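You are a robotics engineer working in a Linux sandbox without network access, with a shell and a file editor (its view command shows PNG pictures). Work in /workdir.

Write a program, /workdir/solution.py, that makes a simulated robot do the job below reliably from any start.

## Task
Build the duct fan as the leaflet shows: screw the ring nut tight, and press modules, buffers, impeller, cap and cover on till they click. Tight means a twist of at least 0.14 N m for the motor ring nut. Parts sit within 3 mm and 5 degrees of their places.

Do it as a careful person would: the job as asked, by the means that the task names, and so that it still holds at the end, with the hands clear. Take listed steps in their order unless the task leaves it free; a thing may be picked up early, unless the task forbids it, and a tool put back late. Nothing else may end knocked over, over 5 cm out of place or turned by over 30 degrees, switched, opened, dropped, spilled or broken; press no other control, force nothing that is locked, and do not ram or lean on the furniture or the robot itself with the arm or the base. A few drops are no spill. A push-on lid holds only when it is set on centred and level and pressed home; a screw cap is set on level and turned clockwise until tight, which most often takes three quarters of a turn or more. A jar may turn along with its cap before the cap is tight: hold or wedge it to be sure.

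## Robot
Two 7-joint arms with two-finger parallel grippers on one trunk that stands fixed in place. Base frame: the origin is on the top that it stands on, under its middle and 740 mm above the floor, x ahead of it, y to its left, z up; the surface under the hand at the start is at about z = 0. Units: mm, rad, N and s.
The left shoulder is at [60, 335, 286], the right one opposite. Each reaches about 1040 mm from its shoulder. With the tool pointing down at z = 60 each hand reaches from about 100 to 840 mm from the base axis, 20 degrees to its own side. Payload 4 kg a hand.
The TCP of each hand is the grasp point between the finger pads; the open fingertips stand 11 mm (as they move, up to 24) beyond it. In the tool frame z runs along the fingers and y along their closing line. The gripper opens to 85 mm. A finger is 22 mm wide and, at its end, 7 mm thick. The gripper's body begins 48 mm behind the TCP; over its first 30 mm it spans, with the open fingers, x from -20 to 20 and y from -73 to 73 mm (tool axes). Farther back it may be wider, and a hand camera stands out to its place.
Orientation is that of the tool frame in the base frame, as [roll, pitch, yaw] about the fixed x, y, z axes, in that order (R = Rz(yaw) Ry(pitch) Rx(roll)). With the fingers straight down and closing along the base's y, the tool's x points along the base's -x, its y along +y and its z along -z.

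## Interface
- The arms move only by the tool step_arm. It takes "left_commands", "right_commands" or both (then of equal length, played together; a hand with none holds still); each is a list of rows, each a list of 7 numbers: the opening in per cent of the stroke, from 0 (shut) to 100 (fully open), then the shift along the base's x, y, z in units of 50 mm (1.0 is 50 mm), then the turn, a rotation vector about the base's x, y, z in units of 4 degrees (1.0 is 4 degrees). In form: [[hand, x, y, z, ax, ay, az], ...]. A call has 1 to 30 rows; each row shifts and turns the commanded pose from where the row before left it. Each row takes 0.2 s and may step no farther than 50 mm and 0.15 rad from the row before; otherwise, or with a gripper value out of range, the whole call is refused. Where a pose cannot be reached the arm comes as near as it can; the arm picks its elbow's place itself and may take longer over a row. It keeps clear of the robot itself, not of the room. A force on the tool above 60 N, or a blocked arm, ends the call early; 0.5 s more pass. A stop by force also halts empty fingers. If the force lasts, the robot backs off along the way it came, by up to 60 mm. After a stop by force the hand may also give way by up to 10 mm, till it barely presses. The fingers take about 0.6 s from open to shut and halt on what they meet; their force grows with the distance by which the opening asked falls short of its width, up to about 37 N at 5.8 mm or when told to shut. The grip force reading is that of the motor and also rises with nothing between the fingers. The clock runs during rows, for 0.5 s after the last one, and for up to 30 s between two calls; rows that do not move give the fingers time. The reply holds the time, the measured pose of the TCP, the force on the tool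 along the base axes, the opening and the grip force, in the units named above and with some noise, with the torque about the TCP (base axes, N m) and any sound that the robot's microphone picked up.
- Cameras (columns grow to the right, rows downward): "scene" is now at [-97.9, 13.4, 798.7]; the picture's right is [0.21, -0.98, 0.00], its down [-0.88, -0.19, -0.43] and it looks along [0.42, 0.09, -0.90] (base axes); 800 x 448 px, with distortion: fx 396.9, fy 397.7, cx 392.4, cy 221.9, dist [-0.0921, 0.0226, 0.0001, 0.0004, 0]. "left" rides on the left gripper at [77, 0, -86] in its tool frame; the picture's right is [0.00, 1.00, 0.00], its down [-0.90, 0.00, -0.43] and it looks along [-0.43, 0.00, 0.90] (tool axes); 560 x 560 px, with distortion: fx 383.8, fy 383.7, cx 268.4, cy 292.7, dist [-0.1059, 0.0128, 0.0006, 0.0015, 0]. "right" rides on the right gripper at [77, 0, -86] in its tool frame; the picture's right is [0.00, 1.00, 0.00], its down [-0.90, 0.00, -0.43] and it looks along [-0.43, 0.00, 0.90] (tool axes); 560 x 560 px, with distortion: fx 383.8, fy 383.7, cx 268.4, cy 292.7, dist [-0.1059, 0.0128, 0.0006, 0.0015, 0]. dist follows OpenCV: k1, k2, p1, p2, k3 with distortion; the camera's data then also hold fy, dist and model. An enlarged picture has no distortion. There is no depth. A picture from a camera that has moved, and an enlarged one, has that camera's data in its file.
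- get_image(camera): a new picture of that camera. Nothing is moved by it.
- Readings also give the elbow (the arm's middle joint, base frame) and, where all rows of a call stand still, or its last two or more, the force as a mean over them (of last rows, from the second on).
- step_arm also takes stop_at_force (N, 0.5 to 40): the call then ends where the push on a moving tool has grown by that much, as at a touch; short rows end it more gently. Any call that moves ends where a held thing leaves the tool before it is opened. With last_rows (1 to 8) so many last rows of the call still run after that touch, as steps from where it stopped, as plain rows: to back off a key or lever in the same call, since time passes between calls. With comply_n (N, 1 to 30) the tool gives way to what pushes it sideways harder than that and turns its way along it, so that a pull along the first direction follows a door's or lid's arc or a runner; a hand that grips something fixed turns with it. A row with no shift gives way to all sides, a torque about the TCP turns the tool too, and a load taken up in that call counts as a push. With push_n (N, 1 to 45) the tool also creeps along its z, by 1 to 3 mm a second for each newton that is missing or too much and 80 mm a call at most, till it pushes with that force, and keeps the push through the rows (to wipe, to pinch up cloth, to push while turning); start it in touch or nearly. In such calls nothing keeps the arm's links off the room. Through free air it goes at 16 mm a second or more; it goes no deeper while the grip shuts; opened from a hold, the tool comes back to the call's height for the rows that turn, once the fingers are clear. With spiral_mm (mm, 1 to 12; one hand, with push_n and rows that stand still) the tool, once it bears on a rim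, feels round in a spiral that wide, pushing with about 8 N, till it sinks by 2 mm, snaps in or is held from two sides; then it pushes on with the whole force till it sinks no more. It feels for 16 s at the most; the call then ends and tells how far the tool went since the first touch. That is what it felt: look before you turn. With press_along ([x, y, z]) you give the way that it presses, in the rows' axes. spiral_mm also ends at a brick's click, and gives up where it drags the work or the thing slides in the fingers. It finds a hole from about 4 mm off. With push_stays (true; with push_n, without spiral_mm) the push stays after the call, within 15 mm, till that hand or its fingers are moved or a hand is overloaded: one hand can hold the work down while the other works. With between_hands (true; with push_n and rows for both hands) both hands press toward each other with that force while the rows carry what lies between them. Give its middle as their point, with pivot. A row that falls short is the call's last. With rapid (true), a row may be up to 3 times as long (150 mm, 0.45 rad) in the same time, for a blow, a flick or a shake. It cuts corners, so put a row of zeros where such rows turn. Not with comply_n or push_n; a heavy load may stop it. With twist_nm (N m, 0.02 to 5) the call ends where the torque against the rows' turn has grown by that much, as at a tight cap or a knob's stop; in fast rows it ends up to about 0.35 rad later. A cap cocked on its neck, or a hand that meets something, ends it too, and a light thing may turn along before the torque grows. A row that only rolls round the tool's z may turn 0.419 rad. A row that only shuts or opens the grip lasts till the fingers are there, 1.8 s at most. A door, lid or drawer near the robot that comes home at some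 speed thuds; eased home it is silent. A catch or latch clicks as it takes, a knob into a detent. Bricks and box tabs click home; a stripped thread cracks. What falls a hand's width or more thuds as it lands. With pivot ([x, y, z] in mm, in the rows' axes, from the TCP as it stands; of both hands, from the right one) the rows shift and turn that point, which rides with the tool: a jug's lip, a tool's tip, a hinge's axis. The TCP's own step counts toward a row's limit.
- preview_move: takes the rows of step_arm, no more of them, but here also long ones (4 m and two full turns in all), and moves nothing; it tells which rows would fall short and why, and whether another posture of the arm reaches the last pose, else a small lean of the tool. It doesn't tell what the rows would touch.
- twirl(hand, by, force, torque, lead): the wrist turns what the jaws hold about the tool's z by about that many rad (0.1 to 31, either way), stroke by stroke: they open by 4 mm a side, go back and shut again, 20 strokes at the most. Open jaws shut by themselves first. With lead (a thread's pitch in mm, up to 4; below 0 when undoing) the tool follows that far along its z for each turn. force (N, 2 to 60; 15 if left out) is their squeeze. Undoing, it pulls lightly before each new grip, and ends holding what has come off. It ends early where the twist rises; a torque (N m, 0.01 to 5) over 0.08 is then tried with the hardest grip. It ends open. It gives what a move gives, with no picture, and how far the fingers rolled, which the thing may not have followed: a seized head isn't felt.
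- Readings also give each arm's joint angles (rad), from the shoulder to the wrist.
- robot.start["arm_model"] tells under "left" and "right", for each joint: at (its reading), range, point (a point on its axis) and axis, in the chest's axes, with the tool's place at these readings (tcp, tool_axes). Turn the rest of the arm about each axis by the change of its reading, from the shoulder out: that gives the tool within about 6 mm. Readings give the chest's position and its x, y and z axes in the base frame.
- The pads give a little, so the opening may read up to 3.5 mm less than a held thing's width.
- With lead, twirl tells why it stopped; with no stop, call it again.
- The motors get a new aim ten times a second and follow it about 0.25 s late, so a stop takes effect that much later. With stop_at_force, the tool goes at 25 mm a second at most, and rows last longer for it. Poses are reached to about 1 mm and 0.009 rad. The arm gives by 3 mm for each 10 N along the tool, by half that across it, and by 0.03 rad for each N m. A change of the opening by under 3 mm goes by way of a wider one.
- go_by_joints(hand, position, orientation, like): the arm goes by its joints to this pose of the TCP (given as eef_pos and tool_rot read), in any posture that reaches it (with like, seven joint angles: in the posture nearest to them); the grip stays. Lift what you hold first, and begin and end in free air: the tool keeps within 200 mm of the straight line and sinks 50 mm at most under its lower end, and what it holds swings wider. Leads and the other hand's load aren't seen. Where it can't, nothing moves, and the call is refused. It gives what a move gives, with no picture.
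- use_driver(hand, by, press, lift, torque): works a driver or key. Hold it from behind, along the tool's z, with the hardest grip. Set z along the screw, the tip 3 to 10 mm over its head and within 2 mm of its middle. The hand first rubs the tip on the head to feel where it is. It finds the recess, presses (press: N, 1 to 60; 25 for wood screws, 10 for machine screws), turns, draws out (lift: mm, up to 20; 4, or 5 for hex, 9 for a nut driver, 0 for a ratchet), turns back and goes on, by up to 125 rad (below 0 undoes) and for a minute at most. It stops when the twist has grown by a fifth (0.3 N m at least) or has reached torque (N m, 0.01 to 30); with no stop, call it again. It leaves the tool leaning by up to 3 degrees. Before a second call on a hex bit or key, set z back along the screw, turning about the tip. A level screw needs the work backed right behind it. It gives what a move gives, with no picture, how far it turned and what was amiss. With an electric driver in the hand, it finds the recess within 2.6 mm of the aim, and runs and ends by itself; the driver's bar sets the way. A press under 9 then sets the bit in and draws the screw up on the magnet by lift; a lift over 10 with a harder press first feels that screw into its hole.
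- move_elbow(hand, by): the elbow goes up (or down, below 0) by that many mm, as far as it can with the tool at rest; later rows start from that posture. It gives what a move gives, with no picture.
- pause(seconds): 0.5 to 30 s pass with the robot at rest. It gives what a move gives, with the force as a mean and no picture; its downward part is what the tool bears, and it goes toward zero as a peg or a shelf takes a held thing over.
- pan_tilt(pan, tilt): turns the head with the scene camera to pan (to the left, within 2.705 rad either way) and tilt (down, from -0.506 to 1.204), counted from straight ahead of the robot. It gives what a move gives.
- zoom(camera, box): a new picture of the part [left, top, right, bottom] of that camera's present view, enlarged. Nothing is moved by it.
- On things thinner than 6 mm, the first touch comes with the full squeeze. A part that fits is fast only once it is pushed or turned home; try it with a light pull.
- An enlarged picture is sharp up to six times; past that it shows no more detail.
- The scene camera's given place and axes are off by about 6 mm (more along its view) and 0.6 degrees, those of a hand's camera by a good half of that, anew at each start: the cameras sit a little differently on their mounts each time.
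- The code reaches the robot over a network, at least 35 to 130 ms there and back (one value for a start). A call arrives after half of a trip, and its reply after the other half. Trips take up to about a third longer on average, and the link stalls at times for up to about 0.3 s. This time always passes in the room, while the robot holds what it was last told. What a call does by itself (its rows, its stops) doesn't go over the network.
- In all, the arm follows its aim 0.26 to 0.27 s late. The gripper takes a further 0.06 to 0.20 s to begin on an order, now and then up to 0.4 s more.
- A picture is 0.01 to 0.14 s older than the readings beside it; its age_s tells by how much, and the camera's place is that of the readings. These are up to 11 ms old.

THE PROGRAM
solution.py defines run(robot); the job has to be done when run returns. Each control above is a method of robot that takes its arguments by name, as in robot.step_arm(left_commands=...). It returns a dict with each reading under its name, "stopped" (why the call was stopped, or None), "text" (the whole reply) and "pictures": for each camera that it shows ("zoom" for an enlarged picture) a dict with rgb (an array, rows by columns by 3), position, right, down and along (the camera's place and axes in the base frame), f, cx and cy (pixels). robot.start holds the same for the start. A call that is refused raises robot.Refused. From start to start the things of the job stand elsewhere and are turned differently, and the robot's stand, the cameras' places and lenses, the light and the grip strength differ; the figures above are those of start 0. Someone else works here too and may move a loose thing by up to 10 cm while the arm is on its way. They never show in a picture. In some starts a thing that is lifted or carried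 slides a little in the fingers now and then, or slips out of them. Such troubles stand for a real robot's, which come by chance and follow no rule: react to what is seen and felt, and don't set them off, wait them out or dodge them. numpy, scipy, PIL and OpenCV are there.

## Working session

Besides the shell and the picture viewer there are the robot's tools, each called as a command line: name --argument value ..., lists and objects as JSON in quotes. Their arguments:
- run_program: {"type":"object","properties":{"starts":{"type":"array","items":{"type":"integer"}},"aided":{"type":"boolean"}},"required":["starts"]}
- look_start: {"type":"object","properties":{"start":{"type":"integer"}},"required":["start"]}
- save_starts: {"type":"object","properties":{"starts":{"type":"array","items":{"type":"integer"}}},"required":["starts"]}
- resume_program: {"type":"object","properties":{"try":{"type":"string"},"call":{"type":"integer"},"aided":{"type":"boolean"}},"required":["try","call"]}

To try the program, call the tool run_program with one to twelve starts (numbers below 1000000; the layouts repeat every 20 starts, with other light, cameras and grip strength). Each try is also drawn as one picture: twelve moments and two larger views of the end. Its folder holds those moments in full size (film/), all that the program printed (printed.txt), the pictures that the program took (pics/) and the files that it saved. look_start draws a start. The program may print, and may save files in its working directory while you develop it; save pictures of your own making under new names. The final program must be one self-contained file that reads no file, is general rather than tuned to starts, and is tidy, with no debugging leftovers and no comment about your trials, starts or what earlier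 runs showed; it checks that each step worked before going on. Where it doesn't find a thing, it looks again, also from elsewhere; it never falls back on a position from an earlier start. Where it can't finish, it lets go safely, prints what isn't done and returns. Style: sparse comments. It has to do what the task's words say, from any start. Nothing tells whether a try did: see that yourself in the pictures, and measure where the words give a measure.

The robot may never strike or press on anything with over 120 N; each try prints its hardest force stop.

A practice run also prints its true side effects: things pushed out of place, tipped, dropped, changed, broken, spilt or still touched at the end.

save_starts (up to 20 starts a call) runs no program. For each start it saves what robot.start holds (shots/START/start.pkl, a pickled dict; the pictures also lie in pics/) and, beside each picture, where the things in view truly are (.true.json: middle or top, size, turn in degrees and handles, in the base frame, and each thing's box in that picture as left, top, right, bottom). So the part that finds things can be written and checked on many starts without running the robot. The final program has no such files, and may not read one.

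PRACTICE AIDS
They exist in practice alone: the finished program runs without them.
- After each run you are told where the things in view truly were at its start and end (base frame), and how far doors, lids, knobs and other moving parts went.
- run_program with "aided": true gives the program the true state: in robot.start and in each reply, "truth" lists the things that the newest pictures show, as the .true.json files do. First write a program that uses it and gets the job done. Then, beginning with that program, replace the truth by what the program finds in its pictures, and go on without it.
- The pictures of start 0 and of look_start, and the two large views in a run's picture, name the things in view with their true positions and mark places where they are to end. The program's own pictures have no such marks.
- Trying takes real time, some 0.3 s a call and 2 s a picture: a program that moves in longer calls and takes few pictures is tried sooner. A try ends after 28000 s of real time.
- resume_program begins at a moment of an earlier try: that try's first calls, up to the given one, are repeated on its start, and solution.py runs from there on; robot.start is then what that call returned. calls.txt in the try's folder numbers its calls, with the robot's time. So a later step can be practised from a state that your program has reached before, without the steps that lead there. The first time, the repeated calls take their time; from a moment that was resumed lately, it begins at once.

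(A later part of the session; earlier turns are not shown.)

```bash
cd /workdir; cat src/d_arm.py src/e_world.py
```

```text
# ---------------------------------------------------------------- the robot

class Chain:
    """Kinematics of an arm with its elbow up."""

    def __init__(self, model, chest):
        self.zero, self.limits = np.array(model['at']), np.array(model['range'])
        self.points, self.axes = np.array(model['point']) + chest, unit(np.array(model['axis'], float))
        self.tool = from_axes(np.add(model['tcp'], chest), model['tool_axes'])
        self.shoulder = self.points[1]
        self.upper, self.fore, self.hand = length(np.diff([*self.points[1::2], place(self.tool)], axis=0))

    def forward(self, angles):
        """The tool poses, and the points and axes of the joints."""
        pose, points, axes = np.tile(np.eye(4), (len(angles), 1, 1)), [], []
        for point, axis, angle in zip(self.points, self.axes, (angles - self.zero).T):
            points.append(carry(pose, point[None])[:, 0])
            axes.append(pose[:, :3, :3] @ axis)
            pose = pose @ frame(point, np.outer(angle, axis)) @ frame(-point)
        return pose @ self.tool, np.stack(points, 1), np.stack(axes, 1)

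    def inverse(self, poses):
        """The joint angles, and how far they stay from their limits (below 0 when out of reach)."""
        wrist = place(poses) - self.hand * poses[:, :3, 2]
        span = wrist - self.shoulder
        far = length(span)
        q = np.zeros((len(poses), 7))
        q[:, 0] = np.arctan2(span[:, 1], span[:, 0]) * self.axes[0, 2]
        q[:, 3] = np.arccos(np.clip((far ** 2 - self.upper ** 2 - self.fore ** 2) / (2 * self.upper * self.fore),
                                    -0.95, 0.98))
        q[:, 1] = np.arccos(span[:, 2] / far) - np.arcsin(np.clip(self.fore * np.sin(q[:, 3]) / far, -1, 1))
        q[:, 5] = 1
        used = [0, 1, 3]
        for _ in range(4):
            _, points, axes = self.forward(q)
            rates = np.cross(axes[:, used], points[:, 5:6] - points[:, used])
            step = np.linalg.solve(rates @ rates.transpose(0, 2, 1) + 100 * np.eye(3),
                                   rates @ (wrist - points[:, 5])[..., None])
            q[:, used] += np.clip(step[..., 0], -0.5, 0.5)
        for joint, column in (4, 2), (5, 2), (6, 0):
            now, points, axes = self.forward(q)
            q[:, joint] += angle_about(axes[:, joint], now[:, :3, column], poses[:, :3, column])
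        margin = np.minimum(q - self.limits[:, 0], self.limits[:, 1] - q)
        margin[:, 6] -= 0.2
        return q, np.where(length(points[:, 5] - wrist) < 3, margin.min(1), -1)


class Link:
    """The robot, with its latest readings and what it has heard."""

    def __init__(self, robot):
        self.robot, self.state, self.clicks = robot, dict(robot.start), 0

    def call(self, name, **arguments):
        try:
            reply = getattr(self.robot, name)(**arguments)
        except self.robot.Refused as refusal:
            raise Blocked(f'{name} was refused: {refusal}') from None
        self.state.update(reply)
        self.clicks += any(line.startswith('heard') and ('snap' in line or 'click' in line)
                           for line in reply['text'].splitlines())
        return reply


class Camera:
    def __init__(self, link, name):
        self.link, self.name = link, name
        self.lens = link.state['pictures'][name]
        self.correction = np.eye(4)

    def zoom(self, pose, points):
        """An enlarged picture of the points, from the camera that stands at the pose."""
        height, width = self.lens['rgb'].shape[:2]
        seen = carry(inv(pose), points)
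        flat = np.clip(seen[:, :2] / np.maximum(seen[:, 2:], 1), -1.3, 1.3)
        pixels = flat * (1 + self.lens['dist'][0] * dot(flat, flat))[:, None] * self.lens['f']
        pixels += self.lens['cx'], self.lens['cy']
        size = np.array([width, height])
        half = size / 2 * np.clip((np.ptp(pixels, axis=0) / size).max(), 1 / 6, 1)
        middle = np.clip((pixels.min(0) + pixels.max(0)) / 2, half, size - half)
        box = np.r_[middle - half, middle + half].round().astype(int).tolist()
        picture = self.link.call('zoom', camera=self.name, box=box)['pictures']['zoom']
        return View(picture['rgb'], camera_pose(picture) @ self.correction, picture['f'], (picture['cx'], picture['cy']))


class Arm:
    def __init__(self, link, side, world):
        self.link, self.side, self.world = link, side, world
        self.chain = Chain(link.state['arm_model'][side], np.array(link.state['chest position']))
        self.camera = Camera(link, side)
        self.pose = self.aim = self.measured()
        self.mount = inv(self.pose) @ camera_pose(self.camera.lens)
        self.asked = 85.0
        self.load = None
        self.housing = None

    def read(self, name):
        return np.array(self.link.state[f'{self.side}_{name}'], float)

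    def measured(self):
        return frame(self.read('eef_pos'), Rotation.from_euler('xyz', self.read('tool_rot')).as_rotvec())

    def move(self, aim, name, **arguments):
        """Makes a call that should leave the commanded pose at `aim`; tells whether it ran to its end."""
        stopped = self.link.call(name, **arguments)['stopped']
        self.pose = self.measured()
        astray = length(place(self.pose) - place(aim)) > 3 or length(rotation_of(self.pose @ inv(aim))) > 0.04
        self.aim = self.pose if stopped or astray or 'push_n' in arguments else aim
        if self.load and self.read('opening') < 2:
            self.world.lose(self)
            raise Trouble('the part is not between the fingers')
        return not stopped

    @property
    def opening(self):
        return float(np.clip(self.read('opening').round(), 0, 85))

    def outline(self):
        """Points on the hand and on what it holds, in the tool frame."""
        points = [hand(self.opening).corners]
        if self.load:
            points.append(carry(self.load.pose, self.load.kind.shape.corners))
        return np.vstack(points)

    def body(self):
        """The arm as it stands now, as things."""
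        joints = self.chain.forward(self.read('joint angles')[None])[1][0]
        ends = [joints[1] * [1, 1, 0], *joints[1::2], place(self.pose) - 190 * self.pose[:3, 2]]
        links = [(Shape(Solid(52, -35, length(end - start) + 35)), pointing(start, end - start))
                 for start, end in zip(ends, ends[1:])]
        return links + [(hand(self.opening), self.pose)]

    def obstacles(self, *without):
        return self.world.obstacles(self, without)

    def room_for_links(self, angles):
        points = self.chain.forward(angles)[1]
        along = np.linspace(points[:, 3], points[:, 5], 5, axis=1)
        along = np.concatenate([along, (points[:, 1:2] + points[:, 3:4]) / 2], axis=1)
        return clearance(self.world.tall(self), along, 100.0).min(1) - 52

    def assess(self, poses):
        """Joint angles for the poses and a cost of being there, infinite where the arm can't."""
        angles, margin = self.chain.inverse(poses)
        possible = (margin > 0.03) & (self.room_for_links(angles) > 5)
        return angles, np.where(possible, 8 * np.maximum(0.4 - margin, 0), np.inf)

    def effort(self, angles):
        return abs(angles - self.read('joint angles')).max(1)

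    def play(self, steps, **options):
        """Runs rows of (shift, turn); tells whether they ran to their end."""
        for batch in np.split(np.array(steps, float), range(30, len(steps), 30)):
            rows = np.c_[np.full(len(batch), min(self.asked / 0.85, 100)), batch / np.repeat([50, 4 * DEG], 3)]
            way = batch.sum(0)
            aim = frame(place(self.aim) + way[:3], way[3:]) @ frame(turn=rotation_of(self.aim))
            if not self.move(aim, 'step_arm', **{f'{self.side}_commands': rows.tolist()}, **options):
                return False
        return True

    def way_to(self, pose):
        return np.r_[place(pose) - place(self.aim), rotation_of(pose @ inv(self.aim))]

    def glide(self, pose):
        way = self.way_to(pose)
        t = np.linspace(0, 1, 1 + int(np.ceil(max(2, length(way[:3]) / 22, length(way[3:]) / 0.075))))
        return self.play(np.outer(np.diff(t ** 3 * (10 - 15 * t + 6 * t * t)), way))

    def feel(self, pose, force, step=4.0):
        """Moves slowly towards the pose; tells whether it got there without a touch."""
        way = self.way_to(pose)
        count = int(np.ceil(max(1, length(way[:3]) / step, length(way[3:]) / 0.04)))
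        return self.play([way / count] * count, stop_at_force=force)

    def rest(self, rows, **options):
        return self.play(np.zeros((rows, 6)), **options)

    def open(self, width):
        width = min(width, 85.0)
        if width != self.asked:
            self.asked = width
            self.rest(1)

    def rise(self, height=CLUTTER + 15):
        """Goes straight up till the hand and its load are above a height."""
        missing = height - carry(self.pose, self.outline())[:, 2].min()
        if missing > 3 and not self.glide(raised(self.aim, missing)):
            raise Trouble('the hand was stopped on its way up')

    def travel(self, goal):
        """Goes through free air to the pose, rising or drawing the arm in where the direct way is blocked."""
        start, here = self.read('joint angles'), self.pose
        end = self.chain.inverse(goal[None])[0][0]
        drawn_in = self.chain.forward(np.array([(q[0], 0.15, 0, 1.7, 0, np.pi - 1.85, q[6]) for q in (start, end)]))[0]
        stops = np.array([here, raised(here, 90), *drawn_in, raised(goal, 90), goal])
        angles, cost = self.assess(stops)
        angles[0] = start
        points, things = self.outline(), self.obstacles()

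        @lru_cache(None)
        def room_on(first, second):
            path = np.linspace(angles[first], angles[second], 24)
            swept = carry(self.chain.forward(path)[0], points)
            room = np.minimum(clearance(things, swept).min(1), self.room_for_links(path))
            lowest = swept[..., 2].min(1)
            if np.isinf(cost[second]) or lowest.min() < min(CLUTTER + 10, lowest[0], lowest[-1]) - 12:
                return -np.inf
            return np.inf if room.min() > room[0] - 1 and room[-1] > 5 else room.min()

        routes = [[0, *by_way_of, 5] for count in range(5) for by_way_of in combinations(range(1, 5), count)]
        route = next((route for margin in (20, 10, 2) for route in routes
                      if all(room_on(*leg) > margin for leg in zip(route, route[1:]))), None)
        if route is None:
            raise Blocked('there is no free way')
        for stop, like in zip(stops[route][1:], angles[route][1:]):
            if not self.move(stop, 'go_by_joints', hand=self.side, position=place(stop).tolist(), like=like.tolist(),
                             orientation=Rotation.from_matrix(stop[:3, :3]).as_euler('xyz').tolist()):
                raise Trouble(f'the {self.side} arm was stopped on its way')

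    def zoom(self, points):
        mount = self.mount @ self.camera.correction
        view = self.camera.zoom(self.pose @ mount, points)
        self.pose = view.pose @ inv(mount)
        view.screens = [(fingers(self.opening), self.pose)]
        return view

    def zoom_on(self, shape, pose, margin):
        return self.zoom(np.vstack([carry(pose, shape.corners) + shift for shift in outline(float(margin), 4)[0]]))

    def approach(self, target, radius, earlier=(), distance=205, turned=0.0, slant=(0, 35 * DEG)):
        """Aims the camera at a ball round the target, from a side that the earlier views have not shown.

        The camera is also `turned` at least that far from each of them; `slant` bounds the
        angle between its line of sight and the vertical.
        """
        distance = max(distance, 3.3 * radius)
        aside = max(0.0, 0.5 - np.arcsin(radius / distance))
        aims = unit(np.array([(np.tan(a), -0.23, 1) for a in (-aside, 0, aside)]))
        aims = np.vstack([aims * distance * far for far in (1, 1.3, 1.7)])
        leans = frame(turn=np.array([0 * X, X, -X, Y, -Y, 1.7 * X, -1.7 * X]) * 20 * DEG)
        level = frame(target, Z * angle_about(Z, Y, self.pose[:3, 1]))
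        cameras = products(level, spins(12), leans, DOWN, frame(turn=rotation_of(self.mount)), frame(-aims))
        poses, sight = cameras @ inv(self.mount), place(cameras) - target
        angles, cost = self.assess(poses)
        cost += 0.7 * self.effort(angles) + 0.8 * lean(poses @ DOWN) + 3 * (length(sight) / distance - 1)
        cost += 10 * abs(angle_between(sight, Z) - np.clip(angle_between(sight, Z), *slant))
        for view in earlier:
            cost += 12 * np.maximum(33 * DEG - angle_between(sight, view.eye - target), 0)
            cost += 3 * np.maximum(turned - length(rotation_of(inv(view.pose) @ cameras)), 0)
        best = np.argsort(cost)[:250]
        poses, sight, cost = poses[best], sight[best], cost[best]
        things, body = self.obstacles(), carry(poses, self.outline())
        cost[(clearance(things, body).min(1) < 15) | (body[..., 2].min(1) < CLUTTER)] = np.inf
        around = target + outline(0.6 * radius, 6)[0]
        lines = around[:, None] + unit(sight)[:, None, None] * np.arange(radius, distance, 8)[:, None]
        cost += 4 * (clearance(things, lines, 2.0).min(2) < 0).mean(1)
        self.first_way(poses, cost)
        return self

    def first_way(self, poses, cost):
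        """Travels to the cheapest of the poses that it can get to, and gives its index."""
        for index in np.argsort(cost)[:12]:
            if not np.isfinite(cost[index]):
                break
            try:
                self.travel(poses[index])
                return index
            except Blocked:
                continue
        raise Blocked(f'the {self.side} arm cannot get there')

    def park(self):
        if length(place(self.pose) - place(self.world.home(self))) > 30:
            self.rise()
            poses = self.world.home(self) @ spins(12)
            angles, cost = self.assess(poses)
            self.first_way(poses, cost + abs(angles[:, 6]) / 2 + self.effort(angles))


# ---------------------------------------------------------------- the workplace

@dataclass(eq=False)
class Part:
    """Its pose is in the base frame while it lies loose, the tool's while it is held, the housing's once fitted."""
    kind: Kind
    pose: np.ndarray

    @property
    def middle(self):
        return carry(self.pose, self.kind.shape.middle)[0]


class World:
    """What is known of where things are, and the ways of finding out."""

    def __init__(self, link):
        self.link = link
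        self.bench = self.housing = None
        self.loose, self.fitted = [], []
        self.last_seen = None
        self.head = Camera(link, 'scene')
        self.arms = [Arm(link, side, self) for side in ('left', 'right')]

    def other(self, arm):
        return self.arms[arm is self.arms[0]]

    def home(self, arm):
        """A resting pose out of the cameras' and the other arm's way, with the upper arm upright."""
        shoulder = arm.chain.shoulder * [1, 1, 0]
        aside = np.sign(shoulder[1]) * 420 + place(self.bench)[1]
        way = unit(np.array([330, aside, 0]) - shoulder)
        return frame(shoulder + 320 * way + 390 * Z, Z * (np.arctan2(way[1], way[0]) + np.pi)) @ DOWN

    @property
    def pan(self):
        return about(Z, self.link.state['head pan, tilt'][0])

    def tall(self, arm):
        """What the links of the arm could meet, with the other arm parked."""
        other = self.other(arm)
        tool = place(self.home(other))
        columns = Shape(Solid(50, 0, 760, at=other.chain.shoulder[:2]), Solid(50, 0, 340, at=arm.chain.shoulder[:2]),
                        Solid(100, tool[2] - 30, 760, at=tool[:2]))
        return [(columns, np.eye(4)), (POLE, self.pan), (WALLS, self.bench), (LEAFLET, self.bench)]

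    def assembly(self, housing):
        return [(HOUSING, housing)] + [(part.kind.shape, housing @ part.pose) for part in self.fitted]

    def scenery(self, without=()):
        """What stands on the table."""
        loose = [(part.kind.shape, part.pose) for part in self.loose if part not in without]
        return [(POLE_FOOT, self.pan), (CRADLE, self.bench), *self.assembly(self.housing), *loose]

    def obstacles(self, arm, without=()):
        return self.tall(arm) + [(BENCH, self.bench)] + self.scenery(without)

    def free_seats(self, kind):
        taken = [place(part.pose) for part in self.fitted if part.kind is kind]
        return [seat for seat in kind.seats if all(length(place(seat) - spot) > 5 for spot in taken)]

    def missing(self, kind):
        return len(self.free_seats(kind)) - sum(part.kind is kind for part in self.loose)

    def lose(self, arm):
        self.last_seen, arm.load = place(arm.pose), None

    def turn_head(self, pan):
        """Gives the pose of the head's camera."""
        self.link.call('pan_tilt', pan=pan, tilt=1.15)
        return camera_pose(self.link.call('get_image', camera='scene')['pictures']['scene'])

    def call_on(self, arm, spot):
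        """Takes the other arm, and the head's bracket if it is near the spot, out of the way."""
        self.other(arm).park()
        bearing = np.arctan2(spot[1], spot[0])
        pan = bearing - np.sign(bearing if abs(bearing) > 0.3 else -arm.chain.shoulder[1]) * np.pi / 2
        if length(spot[:2]) < 190 and abs(pan - self.link.state['head pan, tilt'][0]) > 0.3:
            arm.park()
            self.link.call('pan_tilt', pan=pan, tilt=1.15)

    def find_housing(self):
        for pan in 0.0, 0.4, -0.4:
            eye = self.turn_head(pan)
            rough = find_housing(self.head.zoom(eye, ball(330 * X, 450)))
            view = self.head.zoom(eye, ball(place(rough) + PLATE_TOP * Z, 135))
            found = search(HOUSING, products(rough, about(Z, np.array([-1.5, 0, 1.5]) * DEG)), [view], 12, 2, LEVEL, 1)[0]
            if found.support > 0.35:
                self.bench = self.housing = level_with(view, found.pose)
                return eye
        raise Trouble('the housing is not found')

    def calibrate(self, arm):
        """Measures the hand camera's mount, and the housing as this arm has it."""
        plate = place(self.housing) + PLATE_TOP * Z
        self.call_on(arm, plate)
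        views, sightings = [], []
        for distance, slant in 2 * [(420, (0, 0.3)), (330, (0.3, 0.6)), (400, (0.4, 0.7)), (210, (0, 0.6))]:
            arm.approach(plate, distance / 3.8, views, distance, 1.2, slant)
            views.append(arm.zoom(ball(plate, 110)))
            found = sight_housing(views[-1], self.housing)
            if found.support > 0.45:
                sightings.append((views[-1], found.pose))
            if len(sightings) == 4:
                arm.camera.correction, arm.housing = calibrate(sightings, self.housing)
                return
        raise Trouble('the housing is not seen clearly')

    def prepare(self):
        eye = self.find_housing()
        for arm in self.arms:
            self.calibrate(arm)
        centre = np.mean([place(arm.housing) for arm in self.arms], axis=0) * [1, 1, 0]
        self.head.correction = inv(eye) @ frame(centre - place(self.bench)) @ eye
        self.bench = self.housing = frame(centre, rotation_of(self.arms[0].housing @ self.arms[1].housing) / 2)
        self.survey(ORDER)

    def screens(self):
        return self.scenery() + [(LEAFLET, self.bench)] + self.arms[0].body() + self.arms[1].body()

    def collect(self, views, doubted):
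        """Adds the missing parts that the views show, and gives the map of what they leave unseen."""
        for view in views:
            view.screens = self.screens()
        survey = Survey(views, self.bench)
        unseen = survey.source < 0
        for kind in IMPELLER, TERMINAL, HUMIDITY, TIMER, CAP, COVER, RING, NUT, MOTOR, BUFFER:
            for _ in range(self.missing(kind)):
                pose = survey.find(kind, [part.middle for part in doubted if part.kind is kind])
                if pose is None:
                    break
                self.loose.append(Part(kind, pose))
                survey.strike_out(kind.shape, pose)
        return survey.grid, unseen | (survey.source < 0)

    def survey(self, wanted, doubted=()):
        """Finds the loose parts anew from the head; the hands look where it cannot till the wanted ones are there."""
        for arm in self.arms:
            arm.park()
        eye = self.turn_head(0.0)
        far, aside = place(self.bench)[:2] + [350, 0]
        tiles = [np.array([(x, aside + left + y, 0) for x in span for y in (-230, 230)])
                 for span in ((-40, 310), (270, far)) for left in (-440, 0, 440)]
        self.loose = []
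        grid, unseen = self.collect([self.head.zoom(eye, tile) for tile in tiles], doubted)
        likely = np.exp(-(length(grid - place(self.bench)) / 420) ** 2) * (grid[..., 0] > 20)
        if self.last_seen is not None:
            likely += 2 * np.exp(-(length((grid - self.last_seen)[..., :2]) / 150) ** 2)
        solid = [(LEAFLET, self.bench), *self.scenery(), self.arms[0].body()[0], self.arms[1].body()[0]]
        likely *= np.where(unseen, 1, 0.05) * (clearance(solid, grid, 5.0) > 4)
        likely *= length((grid - place(self.bench))[..., :2]) > 86
        for _ in range(16):
            if not any(map(self.missing, wanted)):
                return
            spot = grid.reshape(-1, 3)[np.argmax(cv2.GaussianBlur(likely, (0, 0), 15) * (likely > 0))]
            likely *= np.where(length(grid - spot) < 40, 0.2, 1)
            try:
                view = self.with_nearer_arm(spot, lambda arm: arm.approach(spot, 45, (), 330).zoom(ball(spot, 200)))
            except Blocked:
                continue
            likely *= np.where(self.collect([view], doubted)[1], 1, 0.02)

    def with_nearer_arm(self, spot, action):
        def awkwardness(arm):
            far = length((spot - arm.chain.shoulder)[:2])
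            return abs(far - 380) + 3 * max(150 - far, 0)

        first, second = sorted(self.arms, key=awkwardness)
        try:
            self.call_on(first, spot)
            return action(first)
        except Blocked:
            self.call_on(second, spot)
            return action(second)

    def inspect(self, part, arm):
        """Measures the part's pose from close by; tells whether it is there."""
        kind, views, radius = part.kind, [], min(part.kind.shape.radius + 18, 125)
        pose = part.pose
        for slant in (0, 0.6), (0, 0.6), (0.6, 1.0), (0.6, 1.0):
            middle = carry(pose, kind.shape.middle)[0]
            views.append(arm.approach(middle, radius, views, slant=slant).zoom(ball(middle, radius)))
            views[-1].screens += self.scenery([part])
            if len(views) % 2:
                continue
            under = np.r_[middle[:2], carry(pose, kind.shape.corners)[:, 2].min()]
            found = recognise(kind, under, views, 18, 0.6)[0]
            self.dbg = found, views  # DEV
            if found.support < 0.25:
                return False
            pose = found.pose
            if found.support > 0.48 and (lean(pose) < 25 * DEG or kind.reversible):
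                break
        if found.support > 0.38:
            part.pose = self.settled(kind, pose)
        return found.support > 0.38

    def settled(self, kind, pose):
        """The pose, right way up if it may be, and exactly flat on the floor if it is nearly so."""
        shape = kind.shape
        if kind.reversible and lean(pose) > np.pi / 2:
            pose = pose @ turned_over(shape)
        if not kind.folds and lean(pose) > 3 * DEG:
            pose = pose @ about(Z, angle_about(pose[:3, 2], pose[:3, 1], np.cross(Z, pose[:3, 2])))
        faces = np.vstack([pose[:3, :3].T, -pose[:3, :3].T])
        up = faces[np.argmax(faces[:, 2])]
        middle = carry(pose, shape.middle)[0]
        under = np.r_[middle[:2], floor_at(self.bench, middle[None])]
        flat = resting(shape, inv(pointing((0, 0, 0), up)) @ pose, under)
        near = angle_between(up, Z) < 3 * DEG and length(carry(flat, shape.middle)[0] - middle) < 3.5
        return flat if near else pose

    def measure_housing(self, arm):
        """Refits the housing in a picture from where the hand is; tells whether that worked."""
        view = arm.zoom_on(HOUSING, arm.housing, 3)
        view.screens += self.assembly(arm.housing)[1:]
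        if arm.load:
            view.screens.append((arm.load.kind.shape, arm.pose @ arm.load.pose))
        found = search(HOUSING, arm.housing[None], [view], 3, 1, np.array([2, 2, 2, 0.001, 0.001, 0.01]), 0.4)[0]
        self.dbg = found, [view]  # DEV
        if found.support > 0.36 and found.evidence > 10:
            arm.housing = found.pose
            self.housing = frame(place(found.pose) * [1, 1, 0], rotation_of(found.pose) * Z)
            return True
        return False

    def remeasure(self, arm):
        self.call_on(arm, place(self.housing))
        arm.approach(place(self.housing) + PLATE_TOP * Z, 50, (), 190, slant=(0.2, 0.4))
        self.measure_housing(arm)
```

```bash
cd /workdir; cat src/f_plan.py
```

```text
# ---------------------------------------------------------------- choosing how to hold and where to put

PLAY = 8  # the fingers open by this much more than a part's width to leave it
STEEPEST = 68 * DEG


@dataclass
class Grasp:
    arm: Arm
    pose: np.ndarray
    held: np.ndarray
    width: float
    opening: float
    cost: float


@lru_cache(None)
def holds(kind):
    """For each grip: its width, and the tool poses in the part's frame that hold it well, with their costs."""
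    result = []
    tilts = np.r_[0, np.outer([8, 16, 24, 32, 45, 60, 75, 90, 105, 120, 135, 150, 165], [-1, 1]).ravel(), 180]
    for grip in kind.grip, *kind.spare_grips:
        end = tip(grip.width)
        slides = np.array([(aside, 0, deeper) for deeper in (0, -2, -4, -6, 2) for aside in (0, -3, 3, -6, 6)])
        poses = products(grip.turns[0], frame(grip.centre), about(Y, tilts * DEG), DOWN,
                         frame(slides + (grip.depth - end) * Z))
        pads = np.array([[(x, side * (grip.width / 2 - 0.7), end - z) for x in range(-10, 11, 2) for z in range(1, 26, 2)]
                         for side in (-1, 1)])
        touch = np.min([(kind.shape.distance(carry(poses, pad)) < 0.2).sum(1) for pad in pads], axis=0)
        cost = 2 * np.maximum(1 - touch / touch[0], 0) + np.tile(0.08 * length(slides), len(tilts))
        good = (touch > 0.4 * touch[0]) & (gap(hand(grip.width + PLAY), poses, [(kind.shape, np.eye(4))]) > 1.5)
        cost += 0.5 * (grip is not kind.grip)
        turns = grip.turns @ inv(grip.turns[0])
        result.append((grip.width, products(turns, poses[good]), np.tile(cost[good], len(turns))))
    return result


def rests(kind, tools, width):
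    """How a part may be set down by tools that hold it: upright, on either side, upside down; with their costs."""
    closing = unit(tools[:, :3, 1] * [1, 1, 0])
    turns = frame(turn=np.array([0, 0.5, -0.5, 1])[:, None, None] * np.pi * closing)
    lying = resting(kind.shape, turns, np.zeros(3))
    leans = lean(lying @ tools @ DOWN)
    possible = (leans < STEEPEST) & (carry(lying @ tools, hand(width).corners)[..., 2].min(-1) > 1.4)
    side = 8 if kind.may_lie else np.inf
    return lying, np.where(possible, np.array([0, side, side, 30])[:, None] + 1.5 * leans ** 2, np.inf)


def aligned(kind, held, width):
    """Whether the hand holds the part from straight above, as fitting it needs."""
    return (width == kind.grip.width) & (lean(held @ DOWN) < 5 * DEG)


def crowding(room, least):
    return np.where(room > least, 0.25 * np.maximum(least + 9 - room, 0), np.inf)


def lift_for(poses, points, height=CLUTTER + 15):
    return np.maximum(height - carry(poses, points)[..., 2].min(-1), 30)


def seatings(arm, kind, held):
    """The part's possible poses in the housing, the tool poses for them, and their costs."""
    targets = products(arm.world.free_seats(kind), spins(kind.folds if kind.keyed else 24))
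    poses = arm.housing @ targets @ inv(held)
    angles, cost = arm.assess(poses)
    cost += arm.assess(raised(poses, 75))[1] + 0.2 * arm.effort(angles)
    inward = (place(arm.housing) - place(poses)) * [1, 1, 0]
    cost -= dot(poses[:, :3, 0], inward) / 100
    things = arm.world.assembly(arm.housing) + arm.world.tall(arm)
    room = np.minimum(*(gap(hand(kind.grip.width + more), poses, things) for more in (0, PLAY)))
    return targets, poses, cost + crowding(room, -0.3) / 2


def best_grasp(world, part, avoid):
    """The grasp that leads to fitting the part soonest. `avoid` holds the tool poses of failed ones."""
    kind, best = part.kind, None
    ways_up = [part.pose]
    if kind.reversible and lean(part.pose) > 70 * DEG:
        ways_up.append(part.pose @ turned_over(kind.shape))
    for way_up, (width, tools, quality) in product(ways_up, holds(kind)):
        poses = way_up @ tools
        easy = (lean(poses @ DOWN) < STEEPEST) & (abs(poses[:, 2, 1]) < 0.5)
        easy[easy] = clearance([(BENCH, world.bench)], carry(poses[easy], fingers(width).corners)).min(1) > 1.2
        if not easy.any():
            continue
        poses, held, base = poses[easy], inv(tools[easy]), quality[easy]
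        base += 1.5 * lean(poses @ DOWN) ** 2 + 4 * abs(poses[:, 2, 1])
        relay = 6 + rests(kind, tools[easy], width)[1][:3 if lean(way_up) > 2 else 1].min(0)
        for failed in avoid:
            base += 3 * np.exp(-(length(rotation_of(poses @ inv(failed))) / 0.5) ** 2)
        for arm in world.arms:
            angles, cost = arm.assess(poses)
            lifts = lift_for(poses, fingers(width).corners) + kind.shape.radius / 2
            cost += base + arm.assess(raised(poses, lifts))[1] + 0.3 * arm.effort(angles)
            cost += abs(length((part.middle - arm.chain.shoulder)[:2]) - 420) / 300
            direct = aligned(kind, held, width)
            fitting = seatings(arm, kind, held[np.where(direct, quality[easy], np.inf).argmin()])[2].min()
            cost += np.where(direct, np.minimum(relay, fitting / 3), relay)
            order = np.argsort(cost)
            for batch in np.array_split(order, 1 + len(order) // 60):
                if not cost[batch[0]] < (best.cost if best else np.inf):
                    break
                for opening, penalty in (min(max(width + 16, 22), 85), 0), (width + PLAY, 1):
                    things = world.tall(arm) + world.scenery([part])
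                    room = np.min([gap(hand(opening), raised(poses[batch], up), things) for up in (0, 25, 60)], axis=0)
                    own = gap(hand(opening), poses[batch], [(kind.shape, part.pose)]) > 1
                    total = np.where(own, cost[batch] + crowding(room, 1.5) + penalty, np.inf)
                    index = batch[total.argmin()]
                    if total.min() < (best.cost if best else np.inf):
                        best = Grasp(arm, poses[index], held[index], width, opening, total.min())
    if best is None:
        raise Trouble(f'there is no way to take hold of the {kind.name}')
    return best


def resting_places(arm):
    """Tool poses that set the load down on a free, flat spot, and their costs."""
    world, kind, held = arm.world, arm.load.kind, arm.load.pose
    lying, posture_cost = (a[:, 0] for a in rests(kind, inv(held)[None], arm.opening))
    if np.isinf(posture_cost).all():
        posture_cost = lean(lying @ inv(held) @ DOWN)
    x, y = np.meshgrid(np.arange(100, 600, 25), place(world.bench)[1] + np.arange(-550, 551, 25))
    spots = np.c_[x.ravel(), y.ravel(), 0 * x.ravel()].astype(float)
    size = length(kind.shape.corners[:, :2]).max() if posture_cost.argmin() in (0, 3) else kind.shape.radius
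    spots = spots[abs(outside(BOARD.size, *(carry(inv(world.bench), spots)[:, :2] - BOARD.at).T)) > size + 6]
    spots[:, 2] = floor_at(world.bench, spots)
    things = world.tall(arm) + world.scenery()
    room = clearance(things, spots + 8 * Z, size + 70) - size
    reach = length((spots - arm.chain.shoulder)[:, :2])
    spot_cost = np.where(room > 8, (70 - room) / 12, np.inf) + ((reach - 430) / 130) ** 2
    spot_cost += length(spots - place(arm.pose)) / 300 + 3 * (length(spots) < 230)
    best = np.argsort(spot_cost)[:20]
    poses = products(frame(spots[best]), spins(12), lying[posture_cost.argmin()] @ inv(held))
    angles, cost = arm.assess(poses)
    cost += np.repeat(spot_cost[best], 12) + arm.assess(raised(poses, 110))[1] + 0.3 * arm.effort(angles)
    return poses, cost + crowding(gap(hand(arm.opening + PLAY), poses, things), 8)
```

```bash
cd /workdir; cat src/g_job.py; cat dev/tail.py dev/build.sh
```

```text
# ---------------------------------------------------------------- the job

IN_FINGERS = np.array([3, 1, 0.05, 0.0005, 0.0005, 0.002])
SLID = np.array([10, 1, 10, 0.0005, 0.5, 0.005])
TWIST = 0.28  # N m, twice what counts as tight


class Job:
    def __init__(self, robot):
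        self.link = Link(robot)
        self.world = World(self.link)

    def locate(self, kind):
        """A loose part of the kind, measured from close by."""
        world, doubted = self.world, []
        for _ in range(5):
            known = [part for part in world.loose if part.kind is kind]
            if known:
                part = known[-1]
                if world.with_nearer_arm(part.middle, lambda arm: world.inspect(part, arm)):
                    return part
                world.last_seen = part.middle
                doubted.append(part)
            world.survey([kind], doubted[1:])
        raise Trouble(f'the {kind.name} is not found')

    def take(self, part, grasp):
        world, arm, shape = self.world, grasp.arm, part.kind.shape
        world.call_on(arm, part.middle)
        arm.open(grasp.opening)
        tips = fingers(grasp.opening).corners
        arm.travel(raised(grasp.pose, lift_for(grasp.pose, tips)))
        close_by = lift_for(grasp.pose, tips, carry(part.pose, shape.corners)[:, 2].max() + 6)
        if not arm.feel(raised(grasp.pose, close_by), 5):
            raise Trouble('something is in the way')
        view = arm.zoom_on(shape, part.pose, 8)
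        view.screens += world.scenery([part])
        found = fit(shape, part.pose, [view], np.geomspace(3, 0.8, 8), np.array([3, 3, 0.1, 0.002, 0.002, 0.05]))
        self.dbg = found, [view]  # DEV
        if found.support < 0.3:
            raise Trouble(f'the {part.kind.name} is no longer where it was')
        goal = found.pose @ inv(part.pose) @ grasp.pose
        part.pose = found.pose
        arm.glide(raised(goal, close_by))
        if not arm.feel(goal, 4) and length(arm.way_to(goal)[:3]) > 2.5:
            raise Trouble('the fingers met something on their way down')
        arm.open(0)
        held = frame(place(inv(arm.pose) @ raised(goal, place(arm.housing)[2])) * [1, 0, 1]) @ grasp.held
        if not grasp.width - 3 < arm.read('opening') < grasp.width + 4:
            arm.open(grasp.opening)
            raise Trouble(f'the fingers did not close on the {part.kind.name}')
        world.loose.remove(part)
        arm.load = Part(part.kind, held)
        arm.rise()
        self.measure_load(arm)

    def measure_load(self, arm):
        """Measures how the part sits in the fingers, where it may have slid."""
        load, shape = arm.load, arm.load.kind.shape
        view = arm.zoom_on(shape, arm.pose @ load.pose, 10)
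        tool, expected = arm.pose, arm.pose @ load.pose
        found = fit(shape, expected, [view], np.geomspace(3, 0.8, 9), IN_FINGERS, tool)
        pads = tool @ frame((tip(arm.opening) - 6) * Z)
        tilts = np.arange(-6, 7) * 6 * DEG if found.support < 0.4 else 0
        starts = products(pads, frame(np.outer([0, -4, 4, 8], Z)), about(Y, tilts), inv(pads) @ expected)
        slid = search(shape, starts, [view], 10, 4, SLID, 0.6, tool)[0]
        self.dbg4 = found, slid  # DEV
        moved = inv(found.pose) @ slid.pose
        if slid.support > found.support + 0.04 and (length(place(moved)) > 3 or length(rotation_of(moved)) > 2.5 * DEG):
            found = slid
        self.dbg = found, [view]  # DEV
        if found.support < 0.3:
            raise Trouble(f'the {load.kind.name} is not seen in the fingers')
        load.pose = inv(tool) @ found.pose

    def release(self, arm):
        """Lets go, and gives the part as it then lies."""
        part = Part(arm.load.kind, arm.pose @ arm.load.pose)
        arm.load = None
        self.world.loose.append(part)
        arm.open(arm.opening + PLAY)
        return part

    def put_aside(self, arm):
        arm.rise()
        poses, cost = resting_places(arm)
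        goal = poses[arm.first_way(raised(poses, lift_for(poses, arm.outline())), cost)]
        arm.feel(raised(goal, 8), 4)
        arm.feel(raised(goal, -8), 2.5, 1.5)
        self.release(arm)
        arm.rise()

    def aim(self, arm):
        """Brings the load to just above its seat, and gives its pose there in the housing."""
        kind = arm.load.kind
        targets, poses, cost = seatings(arm, kind, arm.load.pose)
        seat_height = place(targets)[0, 2]
        target = targets[arm.first_way(raised(poses, max(kind.entry + 15, 128) - seat_height), cost)]

        def above(height):
            return raised(arm.housing @ target @ inv(arm.load.pose), kind.entry + height - seat_height)

        arm.feel(above(16), 4)
        self.measure_load(arm)
        if kind is not COVER:
            self.world.measure_housing(arm)
        if not aligned(kind, arm.load.pose, kind.grip.width) or np.isinf(seatings(arm, kind, arm.load.pose)[2]).all():
            raise Trouble(f'the {kind.name} has slid in the fingers')
        if not arm.feel(above(4), 4, 2):
            raise Trouble('something is in the way over the seat')
        return target

    def insert(self, arm):
        kind = arm.load.kind
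        target = self.aim(arm)

        def left():
            return place(arm.pose @ arm.load.pose)[2] - place(arm.housing @ target)[2]

        clicks = self.link.clicks
        arm.feel(raised(arm.aim, -left() - 3), 4, 1.5)
        rest = 5 if kind is NUT else 0
        if left() > rest + 3 and self.link.clicks == clicks:
            arm.rest(6, push_n=10, spiral_mm=3)
        if left() > rest + 3 and self.link.clicks == clicks:
            raise Trouble(f'the {kind.name} does not go in')
        if kind is NUT:
            self.screw(arm, target)
        elif not kind.clicks:
            arm.rest(6, push_n=5)
        for force in 10, 15, 20:
            if kind.clicks and self.link.clicks == clicks:
                arm.rest(8, push_n=force)
        home = abs(left()) < 2.5
        part = self.release(arm)
        if kind.clicks and self.link.clicks == clicks:
            self.press(arm, part)
        arm.rise(max(kind.shape.corners[:, 2].max() + place(target)[2] + 20, CLUTTER + 15))
        self.check_fit(arm, part, target, self.link.clicks > clicks if kind.clicks else home)

    def press(self, arm, part):
        """Presses a part home with the fingertips."""
        clicks, top = self.link.clicks, carry(part.pose, part.kind.shape.corners)[:, 2].max()
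        arm.rise(top + 12)
        arm.open(9)
        arm.feel(raised(arm.aim, -30), 4, 2)
        for force in 20, 30, 40:
            if self.link.clicks == clicks:
                arm.rest(8, push_n=force)

    def screw(self, arm, target):
        """Turns the nut down, stroke by stroke, till it twice resists with the full twist."""
        centre = place(arm.housing @ target)
        grip_height = place(arm.pose)[2]
        turned, stops = 0.0, 0
        load, arm.load = arm.load, None
        for _ in range(14):
            roll = arm.read('joint angles')[6]
            step = 0.3 if turned < 12 and not stops else 0.1
            count = int(min(roll + 2.0, 4.0 if step > 0.2 else 3.0) / step)
            through = count < 1 or arm.play([(0, 0, 0, 0, 0, -step)] * count, twist_nm=TWIST)
            rolled = roll - arm.read('joint angles')[6]
            turned += rolled
            stops = 0 if through else stops + 1 if rolled < 0.6 else 1
            self.dbg2 = turned, stops  # DEV
            if stops == 2:
                break
            arm.open(NUT.grip.width + 10)
            if through:
                back = 2.0 - arm.read('joint angles')[6]
                arm.play([(0, 0, 0, 0, 0, back / 10)] * 10)
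            height = grip_height - min(turned * 1.5 / (2 * np.pi), 5)
            heading = angle_about(Z, Y, arm.aim[:3, 1])
            arm.glide(frame((*centre[:2], height), Z * heading) @ DOWN)
            arm.open(0)
        arm.load = load
        load.pose = frame(place(load.pose) * Z) @ DOWN
        if stops < 2:
            raise Trouble('the ring nut does not get tight')

    def check_fit(self, arm, part, target, home):
        """Counts the part as fitted if it was felt or heard to come home, and is seen in its place."""
        world, kind = self.world, part.kind
        world.loose.remove(part)
        fitted = Part(kind, target)
        world.fitted.append(fitted)
        if kind is not COVER:
            world.measure_housing(arm)
        seat = arm.housing @ target
        view = arm.zoom_on(kind.shape, seat, 8)
        view.screens += world.assembly(arm.housing)[:-1]
        yaws = spins(1) if kind.keyed or not kind.folds else spins(6, 2 * np.pi / kind.folds)
        found = search(kind.shape, seat @ yaws, [view], 4, 2, np.array([0.3, 0.3, 4, 0.02, 0.02, 0.3]), 0.6)[0]
        self.dbg = found, [view]  # DEV
        self.dbg3 = place(inv(seat) @ found.pose), lean(inv(seat) @ found.pose)  # DEV
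        in_place = found.support > 0.3 and length(place(found.pose) - place(seat)) < 6 and lean(found.pose) < 4 * DEG
        if not (home and (in_place or kind.clicks)):
            world.fitted.remove(fitted)
            world.loose.append(part)
            raise Trouble(f'the {kind.name} is not home')

    def recover(self):
        """Leaves both hands empty and in free air."""
        for arm in self.world.arms:
            if arm.load:
                self.put_aside(arm)
            arm.rise()

    def fit_one(self, kind):
        failed = []
        for _ in range(10):
            try:
                self.recover()
                part = self.locate(kind)
                grasp = best_grasp(self.world, part, failed)
                if kind is COVER:
                    self.world.remeasure(grasp.arm)
                failed.append(grasp.pose)
                self.take(part, grasp)
                if aligned(kind, grasp.arm.load.pose, grasp.width):
                    self.insert(grasp.arm)
                    return
            except Trouble as trouble:
                print(f'{kind.name}: {trouble}')
        raise Trouble(f'the {kind.name} could not be fitted')


def run(robot):
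    job = Job(robot)
    world = job.world
    try:
        world.prepare()
        for kind in ORDER:
            while world.free_seats(kind):
                job.fit_one(kind)
    except Trouble as trouble:
        print(f'Stopped: {trouble}.')
    for arm in world.arms:
        arm.park()
    undone = [kind.name for kind in ORDER if world.free_seats(kind)]
    print('Not fitted: ' + ', '.join(undone) if undone else 'The fan is built.')


# ======================================================================== DEV TAIL
import time as _time, traceback as _tb, pickle as _pickle, os as _os
np.set_printoptions(precision=2, suppress=True, linewidth=200)
_LOG = open('log.txt', 'w')
_S = dict(n=0, link=None, pic=0, truth={}, t0=_time.process_time(), job=None)
_NAMES = {'motor': 'fan motor', 'ring nut': 'motor ring nut', 'impeller': 'fan impeller', 'cover': 'fan grille cover'}
KEEP = True


def _log(*a):
    t = _S['link'].state['time_s'] if _S['link'] else 0
    print(f"[{_S['n']:4d} t={t:6.1f} cpu={_time.process_time() - _S['t0']:5.0f}]", *a, file=_LOG, flush=True)


_fit0 = fit


def fit(shape, pose, views, *a, **k):
    r = _fit0(shape, pose, views, *a, **k)
    r.dbg = [getattr(v, 'dbg', ([], [])) for v in views]
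    return r


def _draw(v):
    im = v.rgb.copy()
    for p, w in zip(*getattr(v, 'dbg', ([], []))[:2]):
        cv2.circle(im, (int(p[0] * 16), int(p[1] * 16)), 24, (255 - int(255 * w), int(255 * w), 0), -1, cv2.LINE_AA, 4)
    return im


def _save(tag, views, extra=None):
    _S['pic'] += 1
    name = f"d{_S['pic']:03d}_{tag.replace(' ', '_')}"
    cv2.imwrite(name + '.jpg', np.hstack([_draw(v) for v in views])[..., ::-1], [cv2.IMWRITE_JPEG_QUALITY, 80])
    if KEEP:
        _S.setdefault('kept', {})[name] = dict(extra=extra, truth=_S['truth'].get('all'), views=[
            dict(rgb=cv2.imencode('.jpg', v.rgb, [cv2.IMWRITE_JPEG_QUALITY, 95])[1], pose=v.pose, f=v.f, centre=v.centre,
                 screens=[([tuple(s.__dict__.values()) for s in sh.solids], p) for sh, p in v.screens]) for v in views])
    return name


def _truth(kind, pose):
    name = _NAMES.get(kind.name, kind.name)
    mid = carry(pose, kind.shape.middle)[0]
    c = [t for t in _S['truth'].get('all') or [] if t['name'].startswith(name) and 'centre' in t]
    if not c:
        return f'mid {mid} lean {lean(pose) / DEG:.0f} (no truth)'
    t = min(c, key=lambda t: length(np.array(t['centre']) - mid))
    return f"mid {mid} lean {lean(pose) / DEG:.1f} err {mid - t['centre']} true tilt {t.get('tilt')}"


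_call0 = Link.call


def _call(self, name, **a):
    _S['link'] = self
    _S['n'] += 1
    short = {k: v for k, v in a.items() if not k.endswith('commands') and k not in ('like', 'orientation')}
    side = a.get('hand') or next((k[:-9] for k in a if k.endswith('commands')), None)
    if name == 'step_arm':
        rows = np.array(a[side + '_commands'])
        short['rows'] = f"{len(rows)} open {rows[-1, 0] * .85:.0f} d {rows[:, 1:4].sum(0) * 50} r {rows[:, 4:].sum(0) * 4}"
    if 'position' in short:
        short['position'] = str(np.round(short['position']))
    try:
        r = _call0(self, name, **a)
    except Trouble as e:
        _log('   REFUSED', name, short, e)
        raise
    if r.get('truth'):
        _S['truth']['all'] = r['truth']
    notes = [l for l in r['text'].splitlines() if not l.startswith(('left_', 'right_', 'time_s', 'chest', 'head', 'stopped in')) and 'joints allow' not in l]
    if side:
        _log('   ', name, side, short, '-> pos', np.array(r[side + '_eef_pos']), 'F', np.array(r[side + '_force']), 'Tz', r[side + '_ft_torque'][2],
             'open', r[side + '_opening'], 'q7', r[side + '_joint angles'][6], 'STOP ' + str(r['stopped']).replace('stopped in row', '').replace('the force on the tool changed by as much as was asked', 'touch').split('; the commanded')[0] if r['stopped'] else '', ' | '.join(notes)[:300])
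    else:
        _log('   ', name, short)
    return r


Link.call = _call


def _wrap(cls, name, after=None, before=None):
    f = getattr(cls, name)

    def g(self, *a, **k):
        _log(name.upper(), before(self, *a) if before else '')
        self.dbg = None
        try:
            r = f(self, *a, **k)
        except Trouble as e:
            _log(name, 'TROUBLE', e)
            if after and getattr(self, 'dbg', None):
                try:
                    after(self, None, *a)
                except Exception:
                    pass
            raise
        if after:
            after(self, r, *a)
        return r
    setattr(cls, name, g)


def _fit(self, tag, extra=None):
    found, views = self.dbg
    for v, d in zip(views, found.dbg):
        v.dbg = d
    return f"sup {found.support:.2f} ev {found.evidence:.0f} {_save(tag, views, (found.pose, extra))}"


_wrap(World, 'find_housing', lambda s, r: _log('housing', place(s.housing)))
_wrap(World, 'calibrate', lambda s, r, arm: _log('calibrated', arm.side, place(arm.housing), rotation_of(arm.housing) / DEG, place(arm.camera.correction), rotation_of(arm.camera.correction) / DEG))
_wrap(World, 'survey', lambda s, r, *a: [_log('  loose', p.kind.name, _truth(p.kind, p.pose)) for p in s.loose], lambda s, w, *a: [k.name for k in w])
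_wrap(World, 'inspect', lambda s, r, part, arm: _log('= inspected', r, arm.side, part.kind.name, _fit(s, 'inspect ' + part.kind.name), _truth(part.kind, part.pose)), lambda s, p, arm: p.kind.name)
_wrap(World, 'measure_housing', lambda s, r, arm: _log('= housing', r, arm.side, _fit(s, 'housing'), place(s.dbg[0].pose), rotation_of(s.dbg[0].pose) / DEG, [t['centre'] for t in _S['truth'].get('all') or [] if t['name'] == 'fan housing']))
_wrap(Job, 'take', None, lambda s, part, g: f'{part.kind.name} {g.arm.side} cost {g.cost:.1f} width {g.width} opening {g.opening} tool lean {lean(g.pose @ DOWN) / DEG:.0f} held lean {lean(g.held @ DOWN) / DEG:.0f} {place(g.held)}')
_wrap(Job, 'measure_load', lambda s, r, arm: _log('= load', arm.load.kind.name, _fit(s, 'load ' + arm.load.kind.name, arm.pose), 'in tool', place(arm.load.pose), f'{lean(arm.load.pose @ DOWN) / DEG:.1f}', f'alt {s.dbg4[0].support:.2f}/{s.dbg4[1].support:.2f}', place(inv(arm.pose) @ s.dbg4[1].pose) - place(inv(arm.pose) @ s.dbg4[0].pose), f'{lean(inv(s.dbg4[0].pose) @ s.dbg4[1].pose) / DEG:.1f}', _truth(arm.load.kind, arm.pose @ arm.load.pose)))
_wrap(Job, 'check_fit', lambda s, r, arm, part, target, clicked: _log('= check', part.kind.name, 'clicked', clicked, _fit(s, 'check ' + part.kind.name), s.dbg3[0], f'{s.dbg3[1] / DEG:.1f}', _truth(part.kind, s.dbg[0].pose)))
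for _n in 'put_aside', 'aim', 'insert', 'press', 'screw':
    _wrap(Job, _n)
_wrap(Job, 'fit_one', None, lambda s, kind: '=' * 30 + ' ' + kind.name)
_wrap(Arm, 'park', None, lambda s: s.side) if 0 else 0
_best0 = best_grasp


def best_grasp(*a, **k):
    t = _time.process_time()
    r = _best0(*a, **k)
    _log(f'best_grasp {_time.process_time() - t:.1f} s')
    return r


_print0 = print


def print(*a, **k):
    if 'file' not in k:
        _log('PRINT', *a)
    if 'file' in k or str(a[0]).startswith(('The fan', 'Not', 'Stopped')):
        _print0(*a, **k)


_run0 = run


def run(robot):
    try:
        _run0(robot)
    except Exception:
        _log(_tb.format_exc())
        _print0(_tb.format_exc()[-700:])
    finally:
        if KEEP:
            _pickle.dump(_S.get('kept'), open('kept.pkl', 'wb'))
    _print0(f"calls {_S['n']} pics {_S['pic']} cpu {_time.process_time() - _S['t0']:.0f}")
#!/bin/bash
cd /workdir
if [ "$1" = final ]; then cat src/[a-z]_*.py | grep -v '# DEV$' > solution.py; else cat src/[a-z]_*.py dev/tail.py > solution.py; fi
python3 -m pyflakes solution.py 2>/dev/null | head; python3 -c "import ast;ast.parse(open('solution.py').read())"
```

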